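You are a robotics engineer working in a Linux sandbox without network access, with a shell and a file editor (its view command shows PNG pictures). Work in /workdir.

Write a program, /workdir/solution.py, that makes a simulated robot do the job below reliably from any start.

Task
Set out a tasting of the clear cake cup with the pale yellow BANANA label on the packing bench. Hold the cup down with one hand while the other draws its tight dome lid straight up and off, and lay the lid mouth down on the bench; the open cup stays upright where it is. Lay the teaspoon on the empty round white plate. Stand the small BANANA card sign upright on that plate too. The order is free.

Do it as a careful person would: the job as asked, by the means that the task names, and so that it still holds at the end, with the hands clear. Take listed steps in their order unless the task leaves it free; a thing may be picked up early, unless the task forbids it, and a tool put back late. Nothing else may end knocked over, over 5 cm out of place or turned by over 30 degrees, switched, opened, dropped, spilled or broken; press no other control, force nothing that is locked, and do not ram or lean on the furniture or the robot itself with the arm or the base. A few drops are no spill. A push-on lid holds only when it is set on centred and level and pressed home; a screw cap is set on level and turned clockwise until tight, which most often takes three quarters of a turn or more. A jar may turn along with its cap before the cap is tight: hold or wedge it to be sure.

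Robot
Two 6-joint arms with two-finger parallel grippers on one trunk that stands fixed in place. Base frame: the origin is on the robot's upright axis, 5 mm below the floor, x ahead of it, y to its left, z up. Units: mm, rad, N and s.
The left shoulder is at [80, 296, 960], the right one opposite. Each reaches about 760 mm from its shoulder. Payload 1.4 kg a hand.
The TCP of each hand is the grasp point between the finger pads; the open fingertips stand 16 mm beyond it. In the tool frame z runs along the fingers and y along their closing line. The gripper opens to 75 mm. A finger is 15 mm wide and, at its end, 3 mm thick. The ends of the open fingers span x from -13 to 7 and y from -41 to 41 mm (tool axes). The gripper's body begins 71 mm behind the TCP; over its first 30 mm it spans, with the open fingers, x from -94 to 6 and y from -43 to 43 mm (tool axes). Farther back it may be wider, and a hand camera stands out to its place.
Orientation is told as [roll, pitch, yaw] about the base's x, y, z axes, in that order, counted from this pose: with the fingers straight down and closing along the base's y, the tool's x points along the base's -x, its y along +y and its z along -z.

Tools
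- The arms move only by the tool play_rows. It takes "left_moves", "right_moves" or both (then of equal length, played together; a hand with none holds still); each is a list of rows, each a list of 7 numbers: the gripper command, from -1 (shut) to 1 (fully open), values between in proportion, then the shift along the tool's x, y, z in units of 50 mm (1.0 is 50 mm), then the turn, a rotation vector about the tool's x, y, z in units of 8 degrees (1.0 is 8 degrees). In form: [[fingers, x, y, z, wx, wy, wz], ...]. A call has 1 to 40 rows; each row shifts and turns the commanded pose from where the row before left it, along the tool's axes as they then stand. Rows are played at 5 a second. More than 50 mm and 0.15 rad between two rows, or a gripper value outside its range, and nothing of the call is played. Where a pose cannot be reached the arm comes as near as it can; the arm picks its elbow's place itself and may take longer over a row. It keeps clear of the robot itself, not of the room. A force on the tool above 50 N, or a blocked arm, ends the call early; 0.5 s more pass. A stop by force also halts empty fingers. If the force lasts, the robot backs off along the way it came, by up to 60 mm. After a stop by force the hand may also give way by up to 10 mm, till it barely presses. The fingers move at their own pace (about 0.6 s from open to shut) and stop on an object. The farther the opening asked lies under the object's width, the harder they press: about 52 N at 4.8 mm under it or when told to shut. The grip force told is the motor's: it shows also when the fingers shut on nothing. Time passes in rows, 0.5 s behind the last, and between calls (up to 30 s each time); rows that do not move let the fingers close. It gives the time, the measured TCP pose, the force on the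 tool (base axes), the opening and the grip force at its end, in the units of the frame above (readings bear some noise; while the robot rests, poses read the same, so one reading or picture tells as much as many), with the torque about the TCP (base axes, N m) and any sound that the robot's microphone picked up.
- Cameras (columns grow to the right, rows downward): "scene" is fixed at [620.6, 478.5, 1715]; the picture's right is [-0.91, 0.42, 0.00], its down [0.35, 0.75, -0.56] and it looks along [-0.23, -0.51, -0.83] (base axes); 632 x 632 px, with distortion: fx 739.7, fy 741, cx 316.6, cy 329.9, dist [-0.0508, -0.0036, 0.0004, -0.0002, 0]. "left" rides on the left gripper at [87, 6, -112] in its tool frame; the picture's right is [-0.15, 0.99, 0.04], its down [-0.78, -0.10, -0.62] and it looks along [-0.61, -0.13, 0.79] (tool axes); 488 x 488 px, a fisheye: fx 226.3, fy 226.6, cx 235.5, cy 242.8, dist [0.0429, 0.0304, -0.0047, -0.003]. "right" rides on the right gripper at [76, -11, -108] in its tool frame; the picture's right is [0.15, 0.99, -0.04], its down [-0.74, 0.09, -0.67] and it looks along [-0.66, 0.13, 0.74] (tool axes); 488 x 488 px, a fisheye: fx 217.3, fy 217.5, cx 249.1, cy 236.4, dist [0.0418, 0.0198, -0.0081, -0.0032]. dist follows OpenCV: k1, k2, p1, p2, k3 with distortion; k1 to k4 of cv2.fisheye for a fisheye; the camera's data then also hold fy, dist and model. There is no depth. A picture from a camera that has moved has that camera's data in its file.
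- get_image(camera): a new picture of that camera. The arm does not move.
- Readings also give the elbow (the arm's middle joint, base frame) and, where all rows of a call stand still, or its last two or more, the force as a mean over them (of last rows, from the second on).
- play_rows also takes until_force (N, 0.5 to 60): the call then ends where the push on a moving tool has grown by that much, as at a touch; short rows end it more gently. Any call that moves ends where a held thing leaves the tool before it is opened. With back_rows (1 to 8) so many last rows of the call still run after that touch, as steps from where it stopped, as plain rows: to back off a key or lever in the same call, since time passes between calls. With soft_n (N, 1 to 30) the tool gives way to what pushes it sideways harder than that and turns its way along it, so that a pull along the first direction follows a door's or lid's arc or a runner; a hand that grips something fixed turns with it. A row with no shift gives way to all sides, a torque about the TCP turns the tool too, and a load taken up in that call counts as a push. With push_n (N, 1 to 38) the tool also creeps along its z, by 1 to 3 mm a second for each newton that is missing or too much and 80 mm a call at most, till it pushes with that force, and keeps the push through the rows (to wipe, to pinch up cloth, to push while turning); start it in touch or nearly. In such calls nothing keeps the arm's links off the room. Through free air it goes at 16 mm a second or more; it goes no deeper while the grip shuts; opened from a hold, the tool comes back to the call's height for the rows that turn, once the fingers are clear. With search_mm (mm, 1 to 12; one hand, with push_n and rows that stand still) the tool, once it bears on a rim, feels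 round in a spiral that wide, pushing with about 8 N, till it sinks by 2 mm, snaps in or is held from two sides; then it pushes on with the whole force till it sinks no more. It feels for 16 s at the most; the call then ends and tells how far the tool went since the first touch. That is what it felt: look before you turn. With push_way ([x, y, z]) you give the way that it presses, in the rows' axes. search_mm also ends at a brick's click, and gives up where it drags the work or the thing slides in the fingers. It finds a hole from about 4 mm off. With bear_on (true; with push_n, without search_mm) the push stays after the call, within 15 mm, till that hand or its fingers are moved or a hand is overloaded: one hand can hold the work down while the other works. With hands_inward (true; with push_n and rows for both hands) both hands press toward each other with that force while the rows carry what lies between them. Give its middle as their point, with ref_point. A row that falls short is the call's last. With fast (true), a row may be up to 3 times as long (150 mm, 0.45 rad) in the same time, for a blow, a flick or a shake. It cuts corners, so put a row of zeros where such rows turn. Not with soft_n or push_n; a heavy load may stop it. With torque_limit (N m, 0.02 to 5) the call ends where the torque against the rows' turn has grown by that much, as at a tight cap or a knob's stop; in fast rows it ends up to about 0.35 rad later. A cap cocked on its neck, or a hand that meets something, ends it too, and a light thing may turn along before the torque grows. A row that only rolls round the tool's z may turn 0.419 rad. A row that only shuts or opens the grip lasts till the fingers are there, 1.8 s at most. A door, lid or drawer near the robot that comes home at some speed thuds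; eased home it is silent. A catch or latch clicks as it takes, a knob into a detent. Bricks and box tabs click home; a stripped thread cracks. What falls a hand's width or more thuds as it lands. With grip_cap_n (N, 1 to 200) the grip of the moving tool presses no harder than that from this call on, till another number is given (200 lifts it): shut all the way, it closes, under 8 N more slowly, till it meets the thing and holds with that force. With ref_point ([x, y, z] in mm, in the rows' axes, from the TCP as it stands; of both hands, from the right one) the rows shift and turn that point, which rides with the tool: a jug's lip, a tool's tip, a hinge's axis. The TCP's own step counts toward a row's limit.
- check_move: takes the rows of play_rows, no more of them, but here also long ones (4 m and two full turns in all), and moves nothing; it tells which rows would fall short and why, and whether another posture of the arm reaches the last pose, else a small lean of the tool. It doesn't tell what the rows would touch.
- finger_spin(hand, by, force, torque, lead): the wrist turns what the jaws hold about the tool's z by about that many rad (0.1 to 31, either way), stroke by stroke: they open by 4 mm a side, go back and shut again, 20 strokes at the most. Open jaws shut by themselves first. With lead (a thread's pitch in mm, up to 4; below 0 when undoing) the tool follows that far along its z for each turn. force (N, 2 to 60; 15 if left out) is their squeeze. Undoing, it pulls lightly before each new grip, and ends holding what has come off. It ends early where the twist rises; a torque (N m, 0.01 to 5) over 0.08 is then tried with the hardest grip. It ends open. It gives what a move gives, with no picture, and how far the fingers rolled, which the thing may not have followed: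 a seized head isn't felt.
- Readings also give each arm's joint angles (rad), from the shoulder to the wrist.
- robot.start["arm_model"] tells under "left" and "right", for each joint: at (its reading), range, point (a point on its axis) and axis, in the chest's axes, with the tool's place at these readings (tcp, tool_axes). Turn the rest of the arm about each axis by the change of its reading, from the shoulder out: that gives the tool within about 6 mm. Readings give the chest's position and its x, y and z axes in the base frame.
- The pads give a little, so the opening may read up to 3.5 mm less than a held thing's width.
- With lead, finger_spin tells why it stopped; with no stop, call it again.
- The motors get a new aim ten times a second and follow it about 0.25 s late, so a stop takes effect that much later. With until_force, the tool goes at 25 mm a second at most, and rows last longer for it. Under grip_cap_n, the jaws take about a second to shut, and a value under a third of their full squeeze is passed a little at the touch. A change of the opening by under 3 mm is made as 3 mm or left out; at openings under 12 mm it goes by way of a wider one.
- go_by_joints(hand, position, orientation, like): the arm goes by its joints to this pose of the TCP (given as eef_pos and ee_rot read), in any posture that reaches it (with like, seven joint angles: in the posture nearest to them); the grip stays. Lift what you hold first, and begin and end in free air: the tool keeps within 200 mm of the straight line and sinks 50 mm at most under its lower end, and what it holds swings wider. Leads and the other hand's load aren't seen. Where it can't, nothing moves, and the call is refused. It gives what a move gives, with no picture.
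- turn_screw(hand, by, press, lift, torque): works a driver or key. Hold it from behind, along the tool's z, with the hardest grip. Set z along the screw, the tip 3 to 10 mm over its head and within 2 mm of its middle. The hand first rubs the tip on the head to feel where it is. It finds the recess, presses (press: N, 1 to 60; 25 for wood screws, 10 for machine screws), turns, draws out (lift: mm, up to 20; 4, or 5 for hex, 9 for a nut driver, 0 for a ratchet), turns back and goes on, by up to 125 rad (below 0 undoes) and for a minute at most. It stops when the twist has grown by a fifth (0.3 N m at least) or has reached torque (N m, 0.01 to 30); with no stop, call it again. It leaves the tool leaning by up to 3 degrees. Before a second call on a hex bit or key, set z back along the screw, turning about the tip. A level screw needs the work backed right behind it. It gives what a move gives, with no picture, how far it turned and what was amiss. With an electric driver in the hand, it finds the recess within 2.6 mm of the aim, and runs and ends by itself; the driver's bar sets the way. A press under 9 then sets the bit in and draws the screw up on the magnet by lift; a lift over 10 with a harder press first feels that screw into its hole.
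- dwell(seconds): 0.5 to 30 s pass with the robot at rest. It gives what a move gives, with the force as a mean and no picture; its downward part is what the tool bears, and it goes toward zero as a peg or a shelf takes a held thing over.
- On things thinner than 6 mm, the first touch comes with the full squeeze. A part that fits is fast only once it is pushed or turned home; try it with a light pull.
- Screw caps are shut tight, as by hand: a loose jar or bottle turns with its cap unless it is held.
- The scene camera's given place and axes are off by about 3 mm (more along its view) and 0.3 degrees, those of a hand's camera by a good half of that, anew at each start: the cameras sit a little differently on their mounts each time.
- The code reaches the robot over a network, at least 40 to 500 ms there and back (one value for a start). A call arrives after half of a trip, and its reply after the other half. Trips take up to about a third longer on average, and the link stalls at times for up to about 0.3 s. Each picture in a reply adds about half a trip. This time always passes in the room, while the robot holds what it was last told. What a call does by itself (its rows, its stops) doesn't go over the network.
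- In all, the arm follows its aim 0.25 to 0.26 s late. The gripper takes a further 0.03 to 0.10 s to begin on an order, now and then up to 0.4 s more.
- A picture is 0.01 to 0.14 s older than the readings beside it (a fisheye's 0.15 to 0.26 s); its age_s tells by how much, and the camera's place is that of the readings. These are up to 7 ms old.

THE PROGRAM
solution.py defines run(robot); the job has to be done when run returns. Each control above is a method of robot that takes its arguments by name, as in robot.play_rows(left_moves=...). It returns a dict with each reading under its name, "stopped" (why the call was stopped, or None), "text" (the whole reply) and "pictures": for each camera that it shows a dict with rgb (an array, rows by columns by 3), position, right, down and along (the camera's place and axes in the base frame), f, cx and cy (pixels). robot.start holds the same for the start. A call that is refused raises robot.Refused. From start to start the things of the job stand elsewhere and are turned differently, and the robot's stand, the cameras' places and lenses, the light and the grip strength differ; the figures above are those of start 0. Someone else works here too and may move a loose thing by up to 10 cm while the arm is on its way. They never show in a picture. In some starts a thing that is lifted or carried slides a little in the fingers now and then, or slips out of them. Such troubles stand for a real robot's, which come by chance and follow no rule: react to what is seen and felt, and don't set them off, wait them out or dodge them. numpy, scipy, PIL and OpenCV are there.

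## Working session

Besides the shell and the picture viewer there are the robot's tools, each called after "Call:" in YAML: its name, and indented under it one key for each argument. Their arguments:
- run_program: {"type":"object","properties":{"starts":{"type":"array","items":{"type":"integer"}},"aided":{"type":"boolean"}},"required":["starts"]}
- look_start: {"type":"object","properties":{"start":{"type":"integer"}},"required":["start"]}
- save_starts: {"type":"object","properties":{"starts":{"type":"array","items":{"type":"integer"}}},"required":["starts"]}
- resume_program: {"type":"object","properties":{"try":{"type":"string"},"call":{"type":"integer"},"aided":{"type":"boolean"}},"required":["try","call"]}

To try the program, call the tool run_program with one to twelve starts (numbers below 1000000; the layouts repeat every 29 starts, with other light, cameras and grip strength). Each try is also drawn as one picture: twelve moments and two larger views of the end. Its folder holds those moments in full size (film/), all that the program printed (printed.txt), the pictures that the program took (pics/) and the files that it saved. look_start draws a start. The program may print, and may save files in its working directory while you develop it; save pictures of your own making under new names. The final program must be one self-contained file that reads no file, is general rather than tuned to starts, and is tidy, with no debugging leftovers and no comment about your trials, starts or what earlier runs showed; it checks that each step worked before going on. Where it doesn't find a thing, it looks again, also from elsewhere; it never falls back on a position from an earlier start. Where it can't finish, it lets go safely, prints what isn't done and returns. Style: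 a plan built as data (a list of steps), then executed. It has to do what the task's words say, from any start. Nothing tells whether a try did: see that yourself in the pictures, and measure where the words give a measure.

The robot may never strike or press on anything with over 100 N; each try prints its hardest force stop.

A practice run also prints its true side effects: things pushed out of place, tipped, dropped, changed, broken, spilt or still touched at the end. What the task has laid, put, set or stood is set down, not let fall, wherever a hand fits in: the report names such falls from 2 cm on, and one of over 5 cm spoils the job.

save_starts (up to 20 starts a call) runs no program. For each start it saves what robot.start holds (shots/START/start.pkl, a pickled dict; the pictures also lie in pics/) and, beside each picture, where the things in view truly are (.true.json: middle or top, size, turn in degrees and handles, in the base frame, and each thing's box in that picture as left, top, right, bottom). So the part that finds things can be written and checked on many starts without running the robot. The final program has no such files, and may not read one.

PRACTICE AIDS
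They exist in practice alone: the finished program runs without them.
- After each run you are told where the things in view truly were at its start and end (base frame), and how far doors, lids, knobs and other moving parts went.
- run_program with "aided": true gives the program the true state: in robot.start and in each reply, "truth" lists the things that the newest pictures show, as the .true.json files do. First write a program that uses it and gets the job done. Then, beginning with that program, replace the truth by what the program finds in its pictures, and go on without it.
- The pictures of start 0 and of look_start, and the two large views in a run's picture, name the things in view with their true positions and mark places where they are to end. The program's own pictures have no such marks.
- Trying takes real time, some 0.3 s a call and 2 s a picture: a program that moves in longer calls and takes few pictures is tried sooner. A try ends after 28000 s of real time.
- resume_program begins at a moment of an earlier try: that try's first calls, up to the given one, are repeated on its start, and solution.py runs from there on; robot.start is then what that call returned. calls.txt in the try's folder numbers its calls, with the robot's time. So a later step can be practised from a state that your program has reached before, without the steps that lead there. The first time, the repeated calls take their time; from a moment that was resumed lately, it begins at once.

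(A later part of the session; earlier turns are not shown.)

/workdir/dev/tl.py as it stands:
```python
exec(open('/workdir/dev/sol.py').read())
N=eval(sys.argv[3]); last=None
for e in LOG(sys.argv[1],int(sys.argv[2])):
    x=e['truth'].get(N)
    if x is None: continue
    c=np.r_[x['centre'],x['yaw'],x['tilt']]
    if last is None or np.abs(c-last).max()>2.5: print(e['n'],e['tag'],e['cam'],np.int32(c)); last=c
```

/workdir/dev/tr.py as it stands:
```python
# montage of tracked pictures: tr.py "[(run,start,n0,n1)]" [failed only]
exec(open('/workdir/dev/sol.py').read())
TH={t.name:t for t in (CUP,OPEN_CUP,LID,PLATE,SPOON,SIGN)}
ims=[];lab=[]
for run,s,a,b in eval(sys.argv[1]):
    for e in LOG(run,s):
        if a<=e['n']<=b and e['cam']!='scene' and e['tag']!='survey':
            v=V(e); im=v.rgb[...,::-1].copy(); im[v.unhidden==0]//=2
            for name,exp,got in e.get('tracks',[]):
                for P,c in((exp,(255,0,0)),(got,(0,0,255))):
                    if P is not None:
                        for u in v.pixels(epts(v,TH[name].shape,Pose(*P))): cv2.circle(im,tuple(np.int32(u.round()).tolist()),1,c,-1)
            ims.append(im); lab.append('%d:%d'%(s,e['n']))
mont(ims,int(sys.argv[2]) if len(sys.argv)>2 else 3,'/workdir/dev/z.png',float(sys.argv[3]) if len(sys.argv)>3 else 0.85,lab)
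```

Call:
run_program:
  starts: [7,23,106,120,121,123,124,125]
  aided: true

```text
start 7: the program ran to its end; ended at 270 s after 171 calls; force stops 0; side effects: none; picture: runs/052_start7/film.png
truly, at the start (base frame, mm): banana cake cup middle [511.0, 146.0, 938.0], turned -79.0 degrees; teaspoon middle [409.0, 35.0, 917.0], turned 135.0 degrees; side plate middle [460.0, -155.0, 920.0], turned 89.0 degrees; banana sign middle [514.0, -306.0, 935.0], turned -132.0 degrees; banana dome lid middle [511.0, 146.0, 984.0], turned -79.0 degrees; small banana cake middle [511.0, 146.0, 944.0], turned -51.0 degrees; carrot dome lid middle [595.0, -594.0, 984.0], turned -57.0 degrees; small carrot cake middle [595.0, -594.0, 944.0], turned -130.0 degrees; carrot cake cup middle [595.0, -594.0, 938.0], turned -57.0 degrees
truly, at the end (base frame, mm): banana cake cup middle [514.0, 133.0, 938.0], turned -76.0 degrees; teaspoon middle [468.0, -115.0, 927.0], turned 172.0 degrees; side plate middle [463.0, -158.0, 920.0], turned 88.0 degrees; banana sign middle [481.0, -164.0, 941.0], turned -177.0 degrees; banana dome lid middle [432.0, 263.0, 928.0], turned -56.0 degrees; small banana cake middle [514.0, 134.0, 944.0], turned -48.0 degrees; spare silk sunflower middle [682.0, -376.0, 960.0], turned 89.0 degrees; cream jug middle [648.0, -198.0, 960.0], turned -138.0 degrees; bud pot middle [679.0, -376.0, 936.0], turned 89.0 degrees; carrot dome lid middle [595.0, -594.0, 984.0], turned -57.0 degrees; small carrot cake middle [595.0, -594.0, 944.0], turned -130.0 degrees; carrot cake cup middle [595.0, -594.0, 938.0], turned -57.0 degrees; microwave door middle [768.0, 214.0, 1051.0], turned to 0.0 degrees (shut 0.0, open 100.0); glass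 of glaze middle [668.0, -82.0, 952.0], turned 67.0 degrees
truly, parts that move: microwave door turns from 0 (shut) to 100 (open) degrees: 0 at the start, 0 to 0 on the way, 0 at the end; microwave power dial turns from 0 (shut) to 180 (open) degrees: 180 at the start, 180 to 180 on the way, 180 at the end; microwave timer dial turns from 0 (shut) to 300 (open) degrees: 0 at the start, 0 to 0 on the way, 0 at the end; left bench cupboard door turns from 0 (shut) to 108 (open) degrees: 0 at the start, 0 to 0 on the way, 0 at the end; stand mixer beater turns from 0 (shut) to 180 (open) degrees: 0 at the start, 0 to 0 on the way, 0 at the end; microwave turntable turns from 0 (shut) to 90 (open) degrees: 0 at the start, 0 to 0 on the way, 0 at the end

start 23: the program ran to its end; ended at 439 s after 345 calls; force stops 0; side effects: the hand isn't clear of cup banana/cap; picture: runs/052_start23/film.png
truly, at the start (base frame, mm): banana cake cup middle [510.0, 287.0, 927.0], turned -90.0 degrees; teaspoon middle [513.0, 144.0, 906.0], turned 143.0 degrees; side plate middle [492.0, -77.0, 909.0], turned 121.0 degrees; banana sign middle [523.0, -272.0, 924.0], turned 163.0 degrees; small banana cake middle [510.0, 287.0, 933.0], turned -62.0 degrees; banana dome lid middle [510.0, 287.0, 974.0], turned -90.0 degrees; glass of glaze middle [642.0, 93.0, 941.0], turned 146.0 degrees; left bench cupboard door middle [390.0, 172.0, 509.0], turned to 0.0 degrees (shut 0.0, open 108.0); right bench cupboard door middle [447.0, -391.0, 509.0], turned to 0.0 degrees (shut 0.0, open 108.0); spare silk sunflower middle [754.0, -262.0, 950.0], turned 96.0 degrees; bud pot middle [752.0, -263.0, 925.0], turned 96.0 degrees
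truly, at the end (base frame, mm): banana cake cup middle [534.0, 276.0, 927.0], turned -94.0 degrees; teaspoon middle [496.0, -30.0, 914.0], turned 178.0 degrees; side plate middle [492.0, -64.0, 909.0], turned 124.0 degrees; banana sign middle [523.0, -272.0, 924.0], turned 163.0 degrees; small banana cake middle [534.0, 276.0, 933.0], turned -67.0 degrees; banana dome lid middle [467.0, 234.0, 946.0], turned -119.0 degrees; glass of glaze middle [642.0, 93.0, 941.0], turned 146.0 degrees; microwave door middle [775.0, 334.0, 1040.0], turned to 0.0 degrees (shut 0.0, open 100.0); microwave timer dial middle [771.0, 102.0, 996.0], turned to 0.0 degrees (shut 0.0, open 300.0); microwave power dial middle [771.0, 102.0, 1093.0], turned to 180.0 degrees (shut 0.0, open 180.0); spare silk sunflower middle [754.0, -262.0, 950.0], turned 96.0 degrees; microwave turntable middle [941.0, 342.0, 947.0], turned to 0.0 degrees (shut 0.0, open 90.0); bud pot middle [752.0, -263.0, 925.0], turned 96.0 degrees; cream jug middle [732.0, -90.0, 949.0], turned 170.0 degrees
truly, parts that move: left bench cupboard door turns from 0 (shut) to 108 (open) degrees: 0 at the start, 0 to 0 on the way, 0 at the end; right bench cupboard door turns from 0 (shut) to 108 (open) degrees: 0 at the start, 0 to 0 on the way, 0 at the end; microwave door turns from 0 (shut) to 100 (open) degrees: 0 at the start, 0 to 0 on the way, 0 at the end; microwave power dial turns from 0 (shut) to 180 (open) degrees: 180 at the start, 180 to 180 on the way, 180 at the end; microwave timer dial turns from 0 (shut) to 300 (open) degrees: 0 at the start, 0 to 0 on the way, 0 at the end; microwave turntable turns from 0 (shut) to 90 (open) degrees: 0 at the start, 0 to 0 on the way, 0 at the end

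start 106: the program ran to its end; ended at 1065 s after 561 calls; force stops 0; side effects: cup banana was moved or tipped; picture: runs/052_start106/film.png
truly, at the start (base frame, mm): banana cake cup middle [605.0, 212.0, 932.0], turned -89.0 degrees; teaspoon middle [467.0, 59.0, 911.0], turned 66.0 degrees; side plate middle [562.0, -91.0, 914.0], turned 86.0 degrees; banana sign middle [478.0, -302.0, 930.0], turned -152.0 degrees; small banana cake middle [605.0, 212.0, 939.0], turned -61.0 degrees; banana dome lid middle [605.0, 212.0, 979.0], turned -89.0 degrees; right bench cupboard door middle [397.0, -420.0, 515.0], turned to 0.0 degrees (shut 0.0, open 108.0); bud pot middle [721.0, -356.0, 930.0], turned 84.0 degrees; spare silk sunflower middle [724.0, -355.0, 955.0], turned 84.0 degrees; left bench cupboard door middle [455.0, 143.0, 515.0], turned to 0.0 degrees (shut 0.0, open 108.0); cream jug middle [727.0, -205.0, 954.0], turned -174.0 degrees
truly, at the end (base frame, mm): banana cake cup middle [624.0, 138.0, 932.0], turned -67.0 degrees; teaspoon middle [562.0, -120.0, 919.0], turned 3.0 degrees; side plate middle [562.0, -91.0, 914.0], turned 86.0 degrees; banana sign middle [572.0, -67.0, 936.0], turned -167.0 degrees; banana dome lid middle [624.0, 138.0, 979.0], turned -67.0 degrees; small banana cake middle [624.0, 137.0, 939.0], turned -41.0 degrees; spare silk sunflower middle [724.0, -355.0, 955.0], turned 84.0 degrees; bud pot middle [721.0, -356.0, 930.0], turned 84.0 degrees; cream jug middle [727.0, -205.0, 954.0], turned -174.0 degrees; carrot dome lid middle [702.0, -592.0, 979.0], turned -90.0 degrees
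truly, parts that move: right bench cupboard door turns from 0 (shut) to 108 (open) degrees: 0 at the start, 0 to 0 on the way, 0 at the end; left bench cupboard door turns from 0 (shut) to 108 (open) degrees: 0 at the start, 0 to 0 on the way, 0 at the end; microwave power dial turns from 0 (shut) to 180 (open) degrees: 180 at the start, 180 to 180 on the way, 180 at the end; microwave timer dial turns from 0 (shut) to 300 (open) degrees: 0 at the start, 0 to 0 on the way, 0 at the end; microwave door turns from 0 (shut) to 100 (open) degrees: 0 at the start, 0 to 0 on the way, 0 at the end; microwave turntable turns from 0 (shut) to 90 (open) degrees: 0 at the start, 0 to 0 on the way, 0 at the end; stand mixer beater turns from 0 (shut) to 180 (open) degrees: 0 at the start, 0 to 0 on the way, 0 at the end

start 120: the program ran to its end; ended at 336 s after 229 calls; force stops 0; side effects: none; picture: runs/052_start120/film.png
truly, at the start (base frame, mm): banana cake cup middle [518.0, 263.0, 938.0], turned -79.0 degrees; teaspoon middle [569.0, 113.0, 917.0], turned -56.0 degrees; side plate middle [543.0, -49.0, 920.0], turned 102.0 degrees; banana sign middle [584.0, -225.0, 934.0], turned 15.0 degrees; small banana cake middle [518.0, 263.0, 944.0], turned -51.0 degrees; banana dome lid middle [518.0, 263.0, 985.0], turned -79.0 degrees; right bench cupboard door middle [431.0, -387.0, 520.0], turned to 0.0 degrees (shut 0.0, open 108.0); left bench cupboard door middle [407.0, 179.0, 520.0], turned to 0.0 degrees (shut 0.0, open 108.0); bud pot middle [743.0, -277.0, 936.0], turned 92.0 degrees; spare silk sunflower middle [745.0, -276.0, 961.0], turned 92.0 degrees
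truly, at the end (base frame, mm): banana cake cup middle [516.0, 255.0, 938.0], turned -68.0 degrees; teaspoon middle [542.0, -16.0, 926.0], turned -12.0 degrees; side plate middle [543.0, -49.0, 920.0], turned 102.0 degrees; banana sign middle [547.0, -74.0, 940.0], turned 13.0 degrees; small banana cake middle [517.0, 255.0, 944.0], turned -42.0 degrees; banana dome lid middle [477.0, 117.0, 928.0], turned -63.0 degrees; spare silk sunflower middle [745.0, -276.0, 961.0], turned 92.0 degrees; bud pot middle [743.0, -277.0, 936.0], turned 92.0 degrees; carrot dome lid middle [738.0, -486.0, 985.0], turned -34.0 degrees; small carrot cake middle [738.0, -486.0, 944.0], turned -107.0 degrees; carrot cake cup middle [738.0, -486.0, 938.0], turned -34.0 degrees; microwave door middle [801.0, 317.0, 1051.0], turned to 0.0 degrees (shut 0.0, open 100.0)
truly, parts that move: right bench cupboard door turns from 0 (shut) to 108 (open) degrees: 0 at the start, 0 to 0 on the way, 0 at the end; left bench cupboard door turns from 0 (shut) to 108 (open) degrees: 0 at the start, 0 to 0 on the way, 0 at the end; microwave door turns from 0 (shut) to 100 (open) degrees: 0 at the start, 0 to 0 on the way, 0 at the end; microwave power dial turns from 0 (shut) to 180 (open) degrees: 180 at the start, 180 to 180 on the way, 180 at the end; microwave timer dial turns from 0 (shut) to 300 (open) degrees: 0 at the start, 0 to 0 on the way, 0 at the end; stand mixer beater turns from 0 (shut) to 180 (open) degrees: 0 at the start, 0 to 0 on the way, 0 at the end

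start 121: the program ran to its end; ended at 245 s after 185 calls; force stops 0; side effects: none; picture: runs/052_start121/film.png
truly, at the start (base frame, mm): banana cake cup middle [563.0, 204.0, 929.0], turned -98.0 degrees; teaspoon middle [539.0, 33.0, 908.0], turned -4.0 degrees; side plate middle [484.0, -140.0, 911.0], turned 91.0 degrees; banana sign middle [544.0, -360.0, 926.0], turned -40.0 degrees; small banana cake middle [563.0, 204.0, 935.0], turned -70.0 degrees; banana dome lid middle [563.0, 204.0, 976.0], turned -98.0 degrees; cream jug middle [687.0, -193.0, 951.0], turned 134.0 degrees; right bench cupboard door middle [415.0, -450.0, 511.0], turned to 0.0 degrees (shut 0.0, open 108.0); left bench cupboard door middle [423.0, 117.0, 511.0], turned to 0.0 degrees (shut 0.0, open 108.0); bud pot middle [732.0, -357.0, 927.0], turned 89.0 degrees; spare silk sunflower middle [735.0, -357.0, 952.0], turned 89.0 degrees; carrot cake cup middle [688.0, -532.0, 929.0], turned -41.0 degrees; small carrot cake middle [688.0, -532.0, 935.0], turned -114.0 degrees
truly, at the end (base frame, mm): banana cake cup middle [566.0, 207.0, 929.0], turned -99.0 degrees; teaspoon middle [481.0, -174.0, 916.0], turned 1.0 degrees; side plate middle [484.0, -140.0, 911.0], turned 91.0 degrees; banana sign middle [496.0, -126.0, 932.0], turned -3.0 degrees; small banana cake middle [566.0, 206.0, 935.0], turned -71.0 degrees; cream jug middle [687.0, -193.0, 951.0], turned 134.0 degrees; spare silk sunflower middle [735.0, -357.0, 952.0], turned 89.0 degrees; carrot dome lid middle [688.0, -532.0, 976.0], turned -41.0 degrees; bud pot middle [732.0, -357.0, 927.0], turned 89.0 degrees; banana dome lid middle [605.0, 45.0, 919.0], turned -143.0 degrees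; small carrot cake middle [688.0, -532.0, 935.0], turned -114.0 degrees; carrot cake cup middle [688.0, -532.0, 929.0], turned -41.0 degrees
truly, parts that move: right bench cupboard door turns from 0 (shut) to 108 (open) degrees: 0 at the start, 0 to 0 on the way, 0 at the end; left bench cupboard door turns from 0 (shut) to 108 (open) degrees: 0 at the start, 0 to 0 on the way, 0 at the end; microwave door turns from 0 (shut) to 100 (open) degrees: 0 at the start, 0 to 0 on the way, 0 at the end; microwave power dial turns from 0 (shut) to 180 (open) degrees: 180 at the start, 180 to 180 on the way, 180 at the end; microwave timer dial turns from 0 (shut) to 300 (open) degrees: 0 at the start, 0 to 0 on the way, 0 at the end; microwave turntable turns from 0 (shut) to 90 (open) degrees: 0 at the start, 0 to 0 on the way, 0 at the end; stand mixer beater turns from 0 (shut) to 180 (open) degrees: 0 at the start, 0 to 0 on the way, 0 at the end

start 123: the program ran to its end; ended at 250 s after 192 calls; force stops 0; side effects: none; picture: runs/052_start123/film.png
truly, at the start (base frame, mm): banana cake cup middle [511.0, 146.0, 938.0], turned -79.0 degrees; teaspoon middle [409.0, 35.0, 917.0], turned 135.0 degrees; side plate middle [460.0, -155.0, 920.0], turned 89.0 degrees; banana sign middle [514.0, -306.0, 935.0], turned -132.0 degrees; banana dome lid middle [511.0, 146.0, 984.0], turned -79.0 degrees; small banana cake middle [511.0, 146.0, 944.0], turned -51.0 degrees; carrot dome lid middle [595.0, -594.0, 984.0], turned -57.0 degrees; small carrot cake middle [595.0, -594.0, 944.0], turned -130.0 degrees; carrot cake cup middle [595.0, -594.0, 938.0], turned -57.0 degrees
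truly, at the end (base frame, mm): banana cake cup middle [515.0, 130.0, 938.0], turned -78.0 degrees; teaspoon middle [471.0, -123.0, 925.0], turned 174.0 degrees; side plate middle [461.0, -154.0, 920.0], turned 89.0 degrees; banana sign middle [460.0, -170.0, 941.0], turned -179.0 degrees; small banana cake middle [515.0, 130.0, 944.0], turned -52.0 degrees; spare silk sunflower middle [682.0, -376.0, 960.0], turned 89.0 degrees; cream jug middle [648.0, -198.0, 960.0], turned -138.0 degrees; bud pot middle [679.0, -376.0, 936.0], turned 89.0 degrees; banana dome lid middle [409.0, 38.0, 928.0], turned -112.0 degrees; carrot dome lid middle [595.0, -594.0, 984.0], turned -57.0 degrees; small carrot cake middle [595.0, -594.0, 944.0], turned -130.0 degrees; carrot cake cup middle [595.0, -594.0, 938.0], turned -57.0 degrees; microwave door middle [768.0, 214.0, 1051.0], turned to 0.0 degrees (shut 0.0, open 100.0); glass of glaze middle [668.0, -82.0, 952.0], turned 67.0 degrees
truly, parts that move: microwave door turns from 0 (shut) to 100 (open) degrees: 0 at the start, 0 to 0 on the way, 0 at the end; microwave power dial turns from 0 (shut) to 180 (open) degrees: 180 at the start, 180 to 180 on the way, 180 at the end; microwave timer dial turns from 0 (shut) to 300 (open) degrees: 0 at the start, 0 to 0 on the way, 0 at the end; left bench cupboard door turns from 0 (shut) to 108 (open) degrees: 0 at the start, 0 to 0 on the way, 0 at the end; microwave turntable turns from 0 (shut) to 90 (open) degrees: 0 at the start, 0 to 0 on the way, 0 at the end; stand mixer beater turns from 0 (shut) to 180 (open) degrees: 0 at the start, 0 to 0 on the way, 0 at the end

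start 124: the program ran to its end; ended at 250 s after 177 calls; force stops 0; side effects: none; picture: runs/052_start124/film.png
truly, at the start (base frame, mm): banana cake cup middle [532.0, 207.0, 936.0], turned -109.0 degrees; teaspoon middle [402.0, 137.0, 915.0], turned 81.0 degrees; side plate middle [433.0, -55.0, 918.0], turned 9.0 degrees; banana sign middle [465.0, -252.0, 933.0], turned 133.0 degrees; small banana cake middle [532.0, 207.0, 942.0], turned -81.0 degrees; banana dome lid middle [532.0, 207.0, 982.0], turned -109.0 degrees; right bench cupboard door middle [390.0, -414.0, 518.0], turned to 0.0 degrees (shut 0.0, open 108.0); bud pot middle [706.0, -319.0, 934.0], turned 90.0 degrees; spare silk sunflower middle [709.0, -318.0, 958.0], turned 90.0 degrees; left bench cupboard door middle [393.0, 152.0, 518.0], turned to 0.0 degrees (shut 0.0, open 108.0); cream jug middle [678.0, -148.0, 958.0], turned 145.0 degrees; carrot cake cup middle [671.0, -523.0, 936.0], turned -39.0 degrees; small carrot cake middle [671.0, -523.0, 942.0], turned -112.0 degrees; carrot dome lid middle [671.0, -523.0, 982.0], turned -39.0 degrees
truly, at the end (base frame, mm): banana cake cup middle [534.0, 210.0, 936.0], turned -108.0 degrees; teaspoon middle [450.0, -5.0, 921.0], turned 169.0 degrees; side plate middle [448.0, -29.0, 918.0], turned 9.0 degrees; banana sign middle [445.0, -52.0, 939.0], turned 179.0 degrees; banana dome lid middle [548.0, -367.0, 926.0], turned -154.0 degrees; small banana cake middle [534.0, 211.0, 942.0], turned -80.0 degrees; spare silk sunflower middle [709.0, -318.0, 958.0], turned 90.0 degrees; carrot dome lid middle [671.0, -523.0, 982.0], turned -39.0 degrees; bud pot middle [706.0, -319.0, 934.0], turned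 90.0 degrees; cream jug middle [678.0, -148.0, 958.0], turned 145.0 degrees; small carrot cake middle [671.0, -523.0, 942.0], turned -112.0 degrees; carrot cake cup middle [671.0, -523.0, 936.0], turned -39.0 degrees; microwave door middle [792.0, 272.0, 1049.0], turned to 0.0 degrees (shut 0.0, open 100.0)
truly, parts that move: right bench cupboard door turns from 0 (shut) to 108 (open) degrees: 0 at the start, 0 to 0 on the way, 0 at the end; left bench cupboard door turns from 0 (shut) to 108 (open) degrees: 0 at the start, 0 to 0 on the way, 0 at the end; microwave door turns from 0 (shut) to 100 (open) degrees: 0 at the start, 0 to 0 on the way, 0 at the end; microwave power dial turns from 0 (shut) to 180 (open) degrees: 180 at the start, 180 to 180 on the way, 180 at the end; microwave timer dial turns from 0 (shut) to 300 (open) degrees: 0 at the start, 0 to 0 on the way, 0 at the end; microwave turntable turns from 0 (shut) to 90 (open) degrees: 0 at the start, 0 to 0 on the way, 0 at the end; cake turntable turns from 0 (shut) to 360 (open) degrees: -0 at the start, -0 to -0 on the way, -0 at the end

start 125: the program ran to its end; ended at 261 s after 192 calls; force stops 0; side effects: none; picture: runs/052_start125/film.png
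truly, at the start (base frame, mm): banana cake cup middle [628.0, 318.0, 927.0], turned -91.0 degrees; teaspoon middle [597.0, 178.0, 906.0], turned 19.0 degrees; side plate middle [547.0, -65.0, 909.0], turned 74.0 degrees; banana sign middle [514.0, -249.0, 924.0], turned -85.0 degrees; small banana cake middle [628.0, 318.0, 933.0], turned -63.0 degrees; banana dome lid middle [628.0, 318.0, 974.0], turned -91.0 degrees; right bench cupboard door middle [502.0, -308.0, 509.0], turned to 0.0 degrees (shut 0.0, open 108.0); left bench cupboard door middle [503.0, 259.0, 509.0], turned to 0.0 degrees (shut 0.0, open 108.0); carrot cake cup middle [772.0, -457.0, 927.0], turned -33.0 degrees; small carrot cake middle [772.0, -457.0, 933.0], turned -106.0 degrees; glass of glaze middle [773.0, 142.0, 942.0], turned 88.0 degrees; carrot dome lid middle [772.0, -457.0, 974.0], turned -33.0 degrees; spare silk sunflower middle [821.0, -211.0, 950.0], turned 90.0 degrees; bud pot middle [818.0, -211.0, 925.0], turned 90.0 degrees
truly, at the end (base frame, mm): banana cake cup middle [638.0, 299.0, 927.0], turned -111.0 degrees; teaspoon middle [556.0, -39.0, 913.0], turned -7.0 degrees; side plate middle [550.0, -62.0, 909.0], turned 75.0 degrees; banana sign middle [558.0, -86.0, 930.0], turned 172.0 degrees; small banana cake middle [638.0, 298.0, 933.0], turned -81.0 degrees; banana dome lid middle [574.0, 143.0, 918.0], turned -105.0 degrees; carrot dome lid middle [772.0, -457.0, 974.0], turned -33.0 degrees
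truly, parts that move: right bench cupboard door turns from 0 (shut) to 108 (open) degrees: 0 at the start, 0 to 0 on the way, 0 at the end; left bench cupboard door turns from 0 (shut) to 108 (open) degrees: 0 at the start, 0 to 0 on the way, 0 at the end; microwave power dial turns from 0 (shut) to 180 (open) degrees: 180 at the start, 180 to 180 on the way, 180 at the end; microwave timer dial turns from 0 (shut) to 300 (open) degrees: 0 at the start, 0 to 0 on the way, 0 at the end; microwave door turns from 0 (shut) to 100 (open) degrees: 0 at the start, 0 to 0 on the way, 0 at the end; microwave turntable turns from 0 (shut) to 90 (open) degrees: 0 at the start, 0 to 0 on the way, 0 at the end
```

```bash
cd /workdir && python3 dev/r.py
```

```text
106[19]: ?sign0.16; T11 spoon r c15 d65; rel w6.2 t13; O84 l c28 s8 t-12 (-7,-2); slip; slip; slip; !145 None; L11.25 P10.0 w 63.3 45.8; !146 None; (9,-36); >> the lid did not come off.; O190 l c39 s36 t-6 (-8,-5); slip; slip; slip; slip; !256 None; slip; L12 P10.0 w 63.3 45.9; (36,-77); >> the lid did not come off.; ?sign0.28; O296 r c339 s45 t-3 (13,-56); >> the banana cake cup is not where it was.; O335 r c85 s33 t18 (6,-27); >> the banana cake cup is not where it was.; ?sign0.26; O395 l c40 s34 t6 (-18,-2); slip; slip; slip; slip; slip; !467 None; slip; L12 P10.0 w 62.5 47.6; (19,-74); >> the lid did not come off.; ?sign0.2; >> Cannot lay the lid mouth down on the bench: it is not to ; T512 sign r c29 d57; rel w2.4 t2; ?sign0.14; >> NOT done: draw the lid off the banana cake cup.; >> NOT done: lay the lid mouth down on the bench.; END (19,-74) 0,0,13,0,0
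120[4]: T11 spoon l c73 d50; rel w2.6 t92; O97 l c22 s0 t9 (1,-2); L3.0 P8.5 w 67.5 54.4 pop; (-2,-8); S172{lid 9,-11 y-176}; T172 sign r c36 d52; rel w2.2 t1; ?sign0.19; S229{lid 5,-6 y-176}; END (-2,-8) 0,0,18,0,0
121[5]: ?sign0.29; T11 spoon r c26 d55; rel w5.9 t14; O61 l c15 s0 t-0 (0,0); L3.0 P10.5 w 73.7 54.2 pop; (3,3); S141{lid -2,4 y-125}; T141 sign r c17 d57; rel w2.3 t3; S185{lid -2,4 y-125}; END (3,3) 0,0,13,0,0
123[7]: T11 spoon r c23 d65; rel w2.9 t92; O62 l c0 s0 t-0 (0,0); !115 None; slip; slip; L8.0 P9.5 w 62.9 54.0 pop; (4,-16); S152{lid -1,8 y-159}; T152 sign r c27 d59; rel w2.4 t2; S192{lid -1,8 y-159}; END (4,-16) 0,0,13,0,0
124[8]: S11{spoon -3,-23 y0}; T11 spoon l c14 d65; rel w5.7 t17; O62 l c2 s0 t0 (0,0); L3.0 P5.5 w 73.7 55.0 pop; (2,3); S142{lid 0,2 y-124}; T142 sign r c6 d69; rel w2.2 t2; S177{lid 0,2 y-124}; END (2,3) 0,0,13,0,0
125[9]: T11 spoon l c33 d55; rel w6.5 t25; O77 r c68 s0 t-15 (2,-10); L10.0 P7.0 w 0.0 54.2 pop; (10,-19); S150{lid 0,-3 y163}; T150 sign r c50 d60; rel w2.2 t5; S192{lid 0,-2 y163}; END (10,-19) 0,0,18,0,0
23[23]: T11 spoon l c25 d55; >> the teaspoon is not where it was.; T25 spoon l c15 d55; rel w5.8 t13; O71 l c5 s0 t-0 (0,0); !111 None; slip; slip; slip; L10.5 P10.5 w 63.4 47.4 pop; (24,-11); >> the lid has slipped out of the fingers.; ?lid0; >> the fingers find no hold on the lid.; ?lid0; >> the fingers find no hold on the lid.; ?lid0; >> the fingers find no hold on the lid.; ?lid0; >> the fingers find no hold on the lid.; ENOUGH
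7[7]: T11 spoon r c25 d65; rel w2.8 t89; O55 l c0 s0 t-0 (0,0); !95 None; slip; slip; L9.5 P7.5 w 62.8 53.8 pop; (3,-13); S133{lid 4,-11 y-158}; T133 sign r c26 d59; rel w2.5 t1; S171{lid 2,13 y-156}; END (3,-13) 0,0,25,0,0
```

```bash
cd /workdir && for a in "052 124" "051 118" "052 23"; do python3 dev/tl.py $a NP; python3 dev/tl.py $a NS | tail -3; done; cat dev/mv.py; python3 dev/mv.py 052 124 38 56 left | cut -c1-150
```

```text
5 survey scene [433 -55 918   9   0]
33 set_down left [445 -47 918   9   0]
48 set_down left [451 -39 918   8   0]
53 survey scene [447 -30 918   9   0]
33 set_down left [439 -11 940 171  19]
48 set_down left [452  -9 922 173  17]
53 survey scene [449  -7 921 170  13]
5 survey scene [495 -54 901  11   0]
70 set_down left [496 -49 901  12   0]
75 survey scene [490 -32 901  14   0]
51 set_down left [480  -9 924   3  17]
70 set_down left [492 -12 910  10  92]
75 survey scene [480  -9 905  29  18]
5 survey scene [492 -77 909 121   0]
55 set_down left [494 -74 909 121   0]
60 survey scene [492 -64 909 124   0]
44 set_down left [491 -34 933 178  11]
55 set_down left [500 -37 914 178  13]
60 survey scene [496 -30 914 178  13]
exec(open('/workdir/dev/sol.py').read())
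run,s,a,b=sys.argv[1],*map(int,sys.argv[2:5]); H=sys.argv[5:] or ['left','right']
for n,k,r in MOV(run,s):
    if a<=n<=b:
        o=[str(n)]
        for h in H:
            m=k.get(h+'_moves'); P=rp(r,h)
            d=(P.R@np.sum(np.array(m)[:,1:4],0)*50).round().astype(int) if m else '-'
            o.append(f"{h[0]} {len(m) if m else 0} {d} {P.p.round().astype(int)} w{r[h+'_width']} F{np.int32(r[h+'_wrist_force'])}")
        print(*o,'STOP' if r['stopped'] else '',r.get('heard') or '')
38 l 1 [ 1  0 -3] [442 -20 963] w5.7 F[-6  5 -3]  
39 l 1 [ 0  1 -3] [442 -20 962] w5.7 F[-2  2  0]  
40 l 1 [ 0  0 -2] [442 -20 962] w5.7 F[-5  3 -1]  
41 l 2 [ 0  0 -3] [442 -20 960] w5.7 F[-1  0  0]  
42 l 2 [ 0  0 -3] [441 -19 955] w5.7 F[-2  1  1]  
43 l 2 [ 0 -1 -3] [443 -21 954] w5.7 F[0 0 1]  
44 l 2 [ 0  0 -3] [442 -21 949] w5.7 F[0 0 2]  
45 l 2 [ 0  0 -3] [445 -23 947] w5.7 F[ 2 -4  3]  
46 l 2 [-1  1 -4] [448 -24 946] w5.7 F[ 4 -4  3]  
47 l 2 [-1  1 -4] [448 -24 946] w5.7 F[ 4 -4  4]  
49 l 2 [0 0 0] [447 -24 945] w27.7 F[ 0 -2  3]  
50 l 8 [-13   2  73] [ 429  -13 1001] w27.7 F[-5  5 -4]  
51 l 12 [  5 332 141] [ 383  331 1128] w74.8 F[6 1 6]  
52 l 0 - [ 382  332 1128] w74.8 F[3 0 2]  
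54 l 6 [  89 -154  -63] [ 464  172 1077] w74.8 F[0 0 0]  
56 l 6 [-82 164  47] [ 381  331 1129] w74.8 F[1 0 0]  
```

```bash
cd /workdir && python3 dev/mv.py 052 124 12 38 left | cut -c1-150; python3 dev/tr.py "[('052',124,10,40)]" 4 0.8
```

```text
12 l 12 [-115 -164 -156] [398 131 982] w34.1 F[-1  0 -1]  
14 l 3 [  2   4 -20] [399 132 960] w34.1 F[ 3 -1  1]  
15 l 1 [0 3 2] [399 135 962] w34.1 F[ 4 -1  1]  
17 l 3 [  1  -6 -22] [400 131 940] w34.1 F[6 0 1]  
18 l 1 [ 0 -1  0] [399 130 940] w34.1 F[-1  1 -1]  
19 l 2 [ 1  0 -4] [400 129 939] w34.1 F[1 0 0]  
20 l 2 [ 0  0 -3] [401 129 937] w34.1 F[ 0 -1  1]  
21 l 2 [ 0  0 -4] [400 129 935] w34.1 F[0 0 3]  
22 l 2 [ 0  0 -3] [401 129 935] w34.1 F[3 0 5]  
23 l 2 [ 0  0 -3] [400 129 935] w34.1 F[3 0 7]  
24 l 2 [0 0 0] [391 130 932] w5.5 F[0 0 6]  
25 l 7 [ 1  0 55] [399 128 975] w5.5 F[-5  1 -4]  
26 l 19 [104 -73 -24] [433 -10 966] w5.5 F[0 1 0]  
27 l 1 [ 0  0 -2] [433 -11 966] w5.5 F[ 4 -3  3]  
28 l 1 [ 0  0 -2] [433 -11 964] w5.5 F[1 0 1]  
30 l 2 [ -1 -17   1] [433 -26 950] w5.5 F[ 4 -5  1]  
31 l 2 [ 0 -1 12] [433 -27 960] w5.5 F[-3  2 -3]  
32 l 1 [0 0 4] [433 -29 964] w5.5 F[ 0  0 -1]  
34 l 2 [0 0 0] [433 -29 964] w5.7 F[ 1 -1  0]  
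35 l 2 [ 8 10 -4] [441 -20 964] w5.7 F[ 5 -4  0]  
36 l 1 [ 1  1 -3] [440 -19 964] w5.7 F[-3  3 -3]  
37 l 1 [ 1  0 -3] [441 -20 964] w5.7 F[1 0 0]  
38 l 1 [ 1  0 -3] [442 -20 963] w5.7 F[-6  5 -3]  
```

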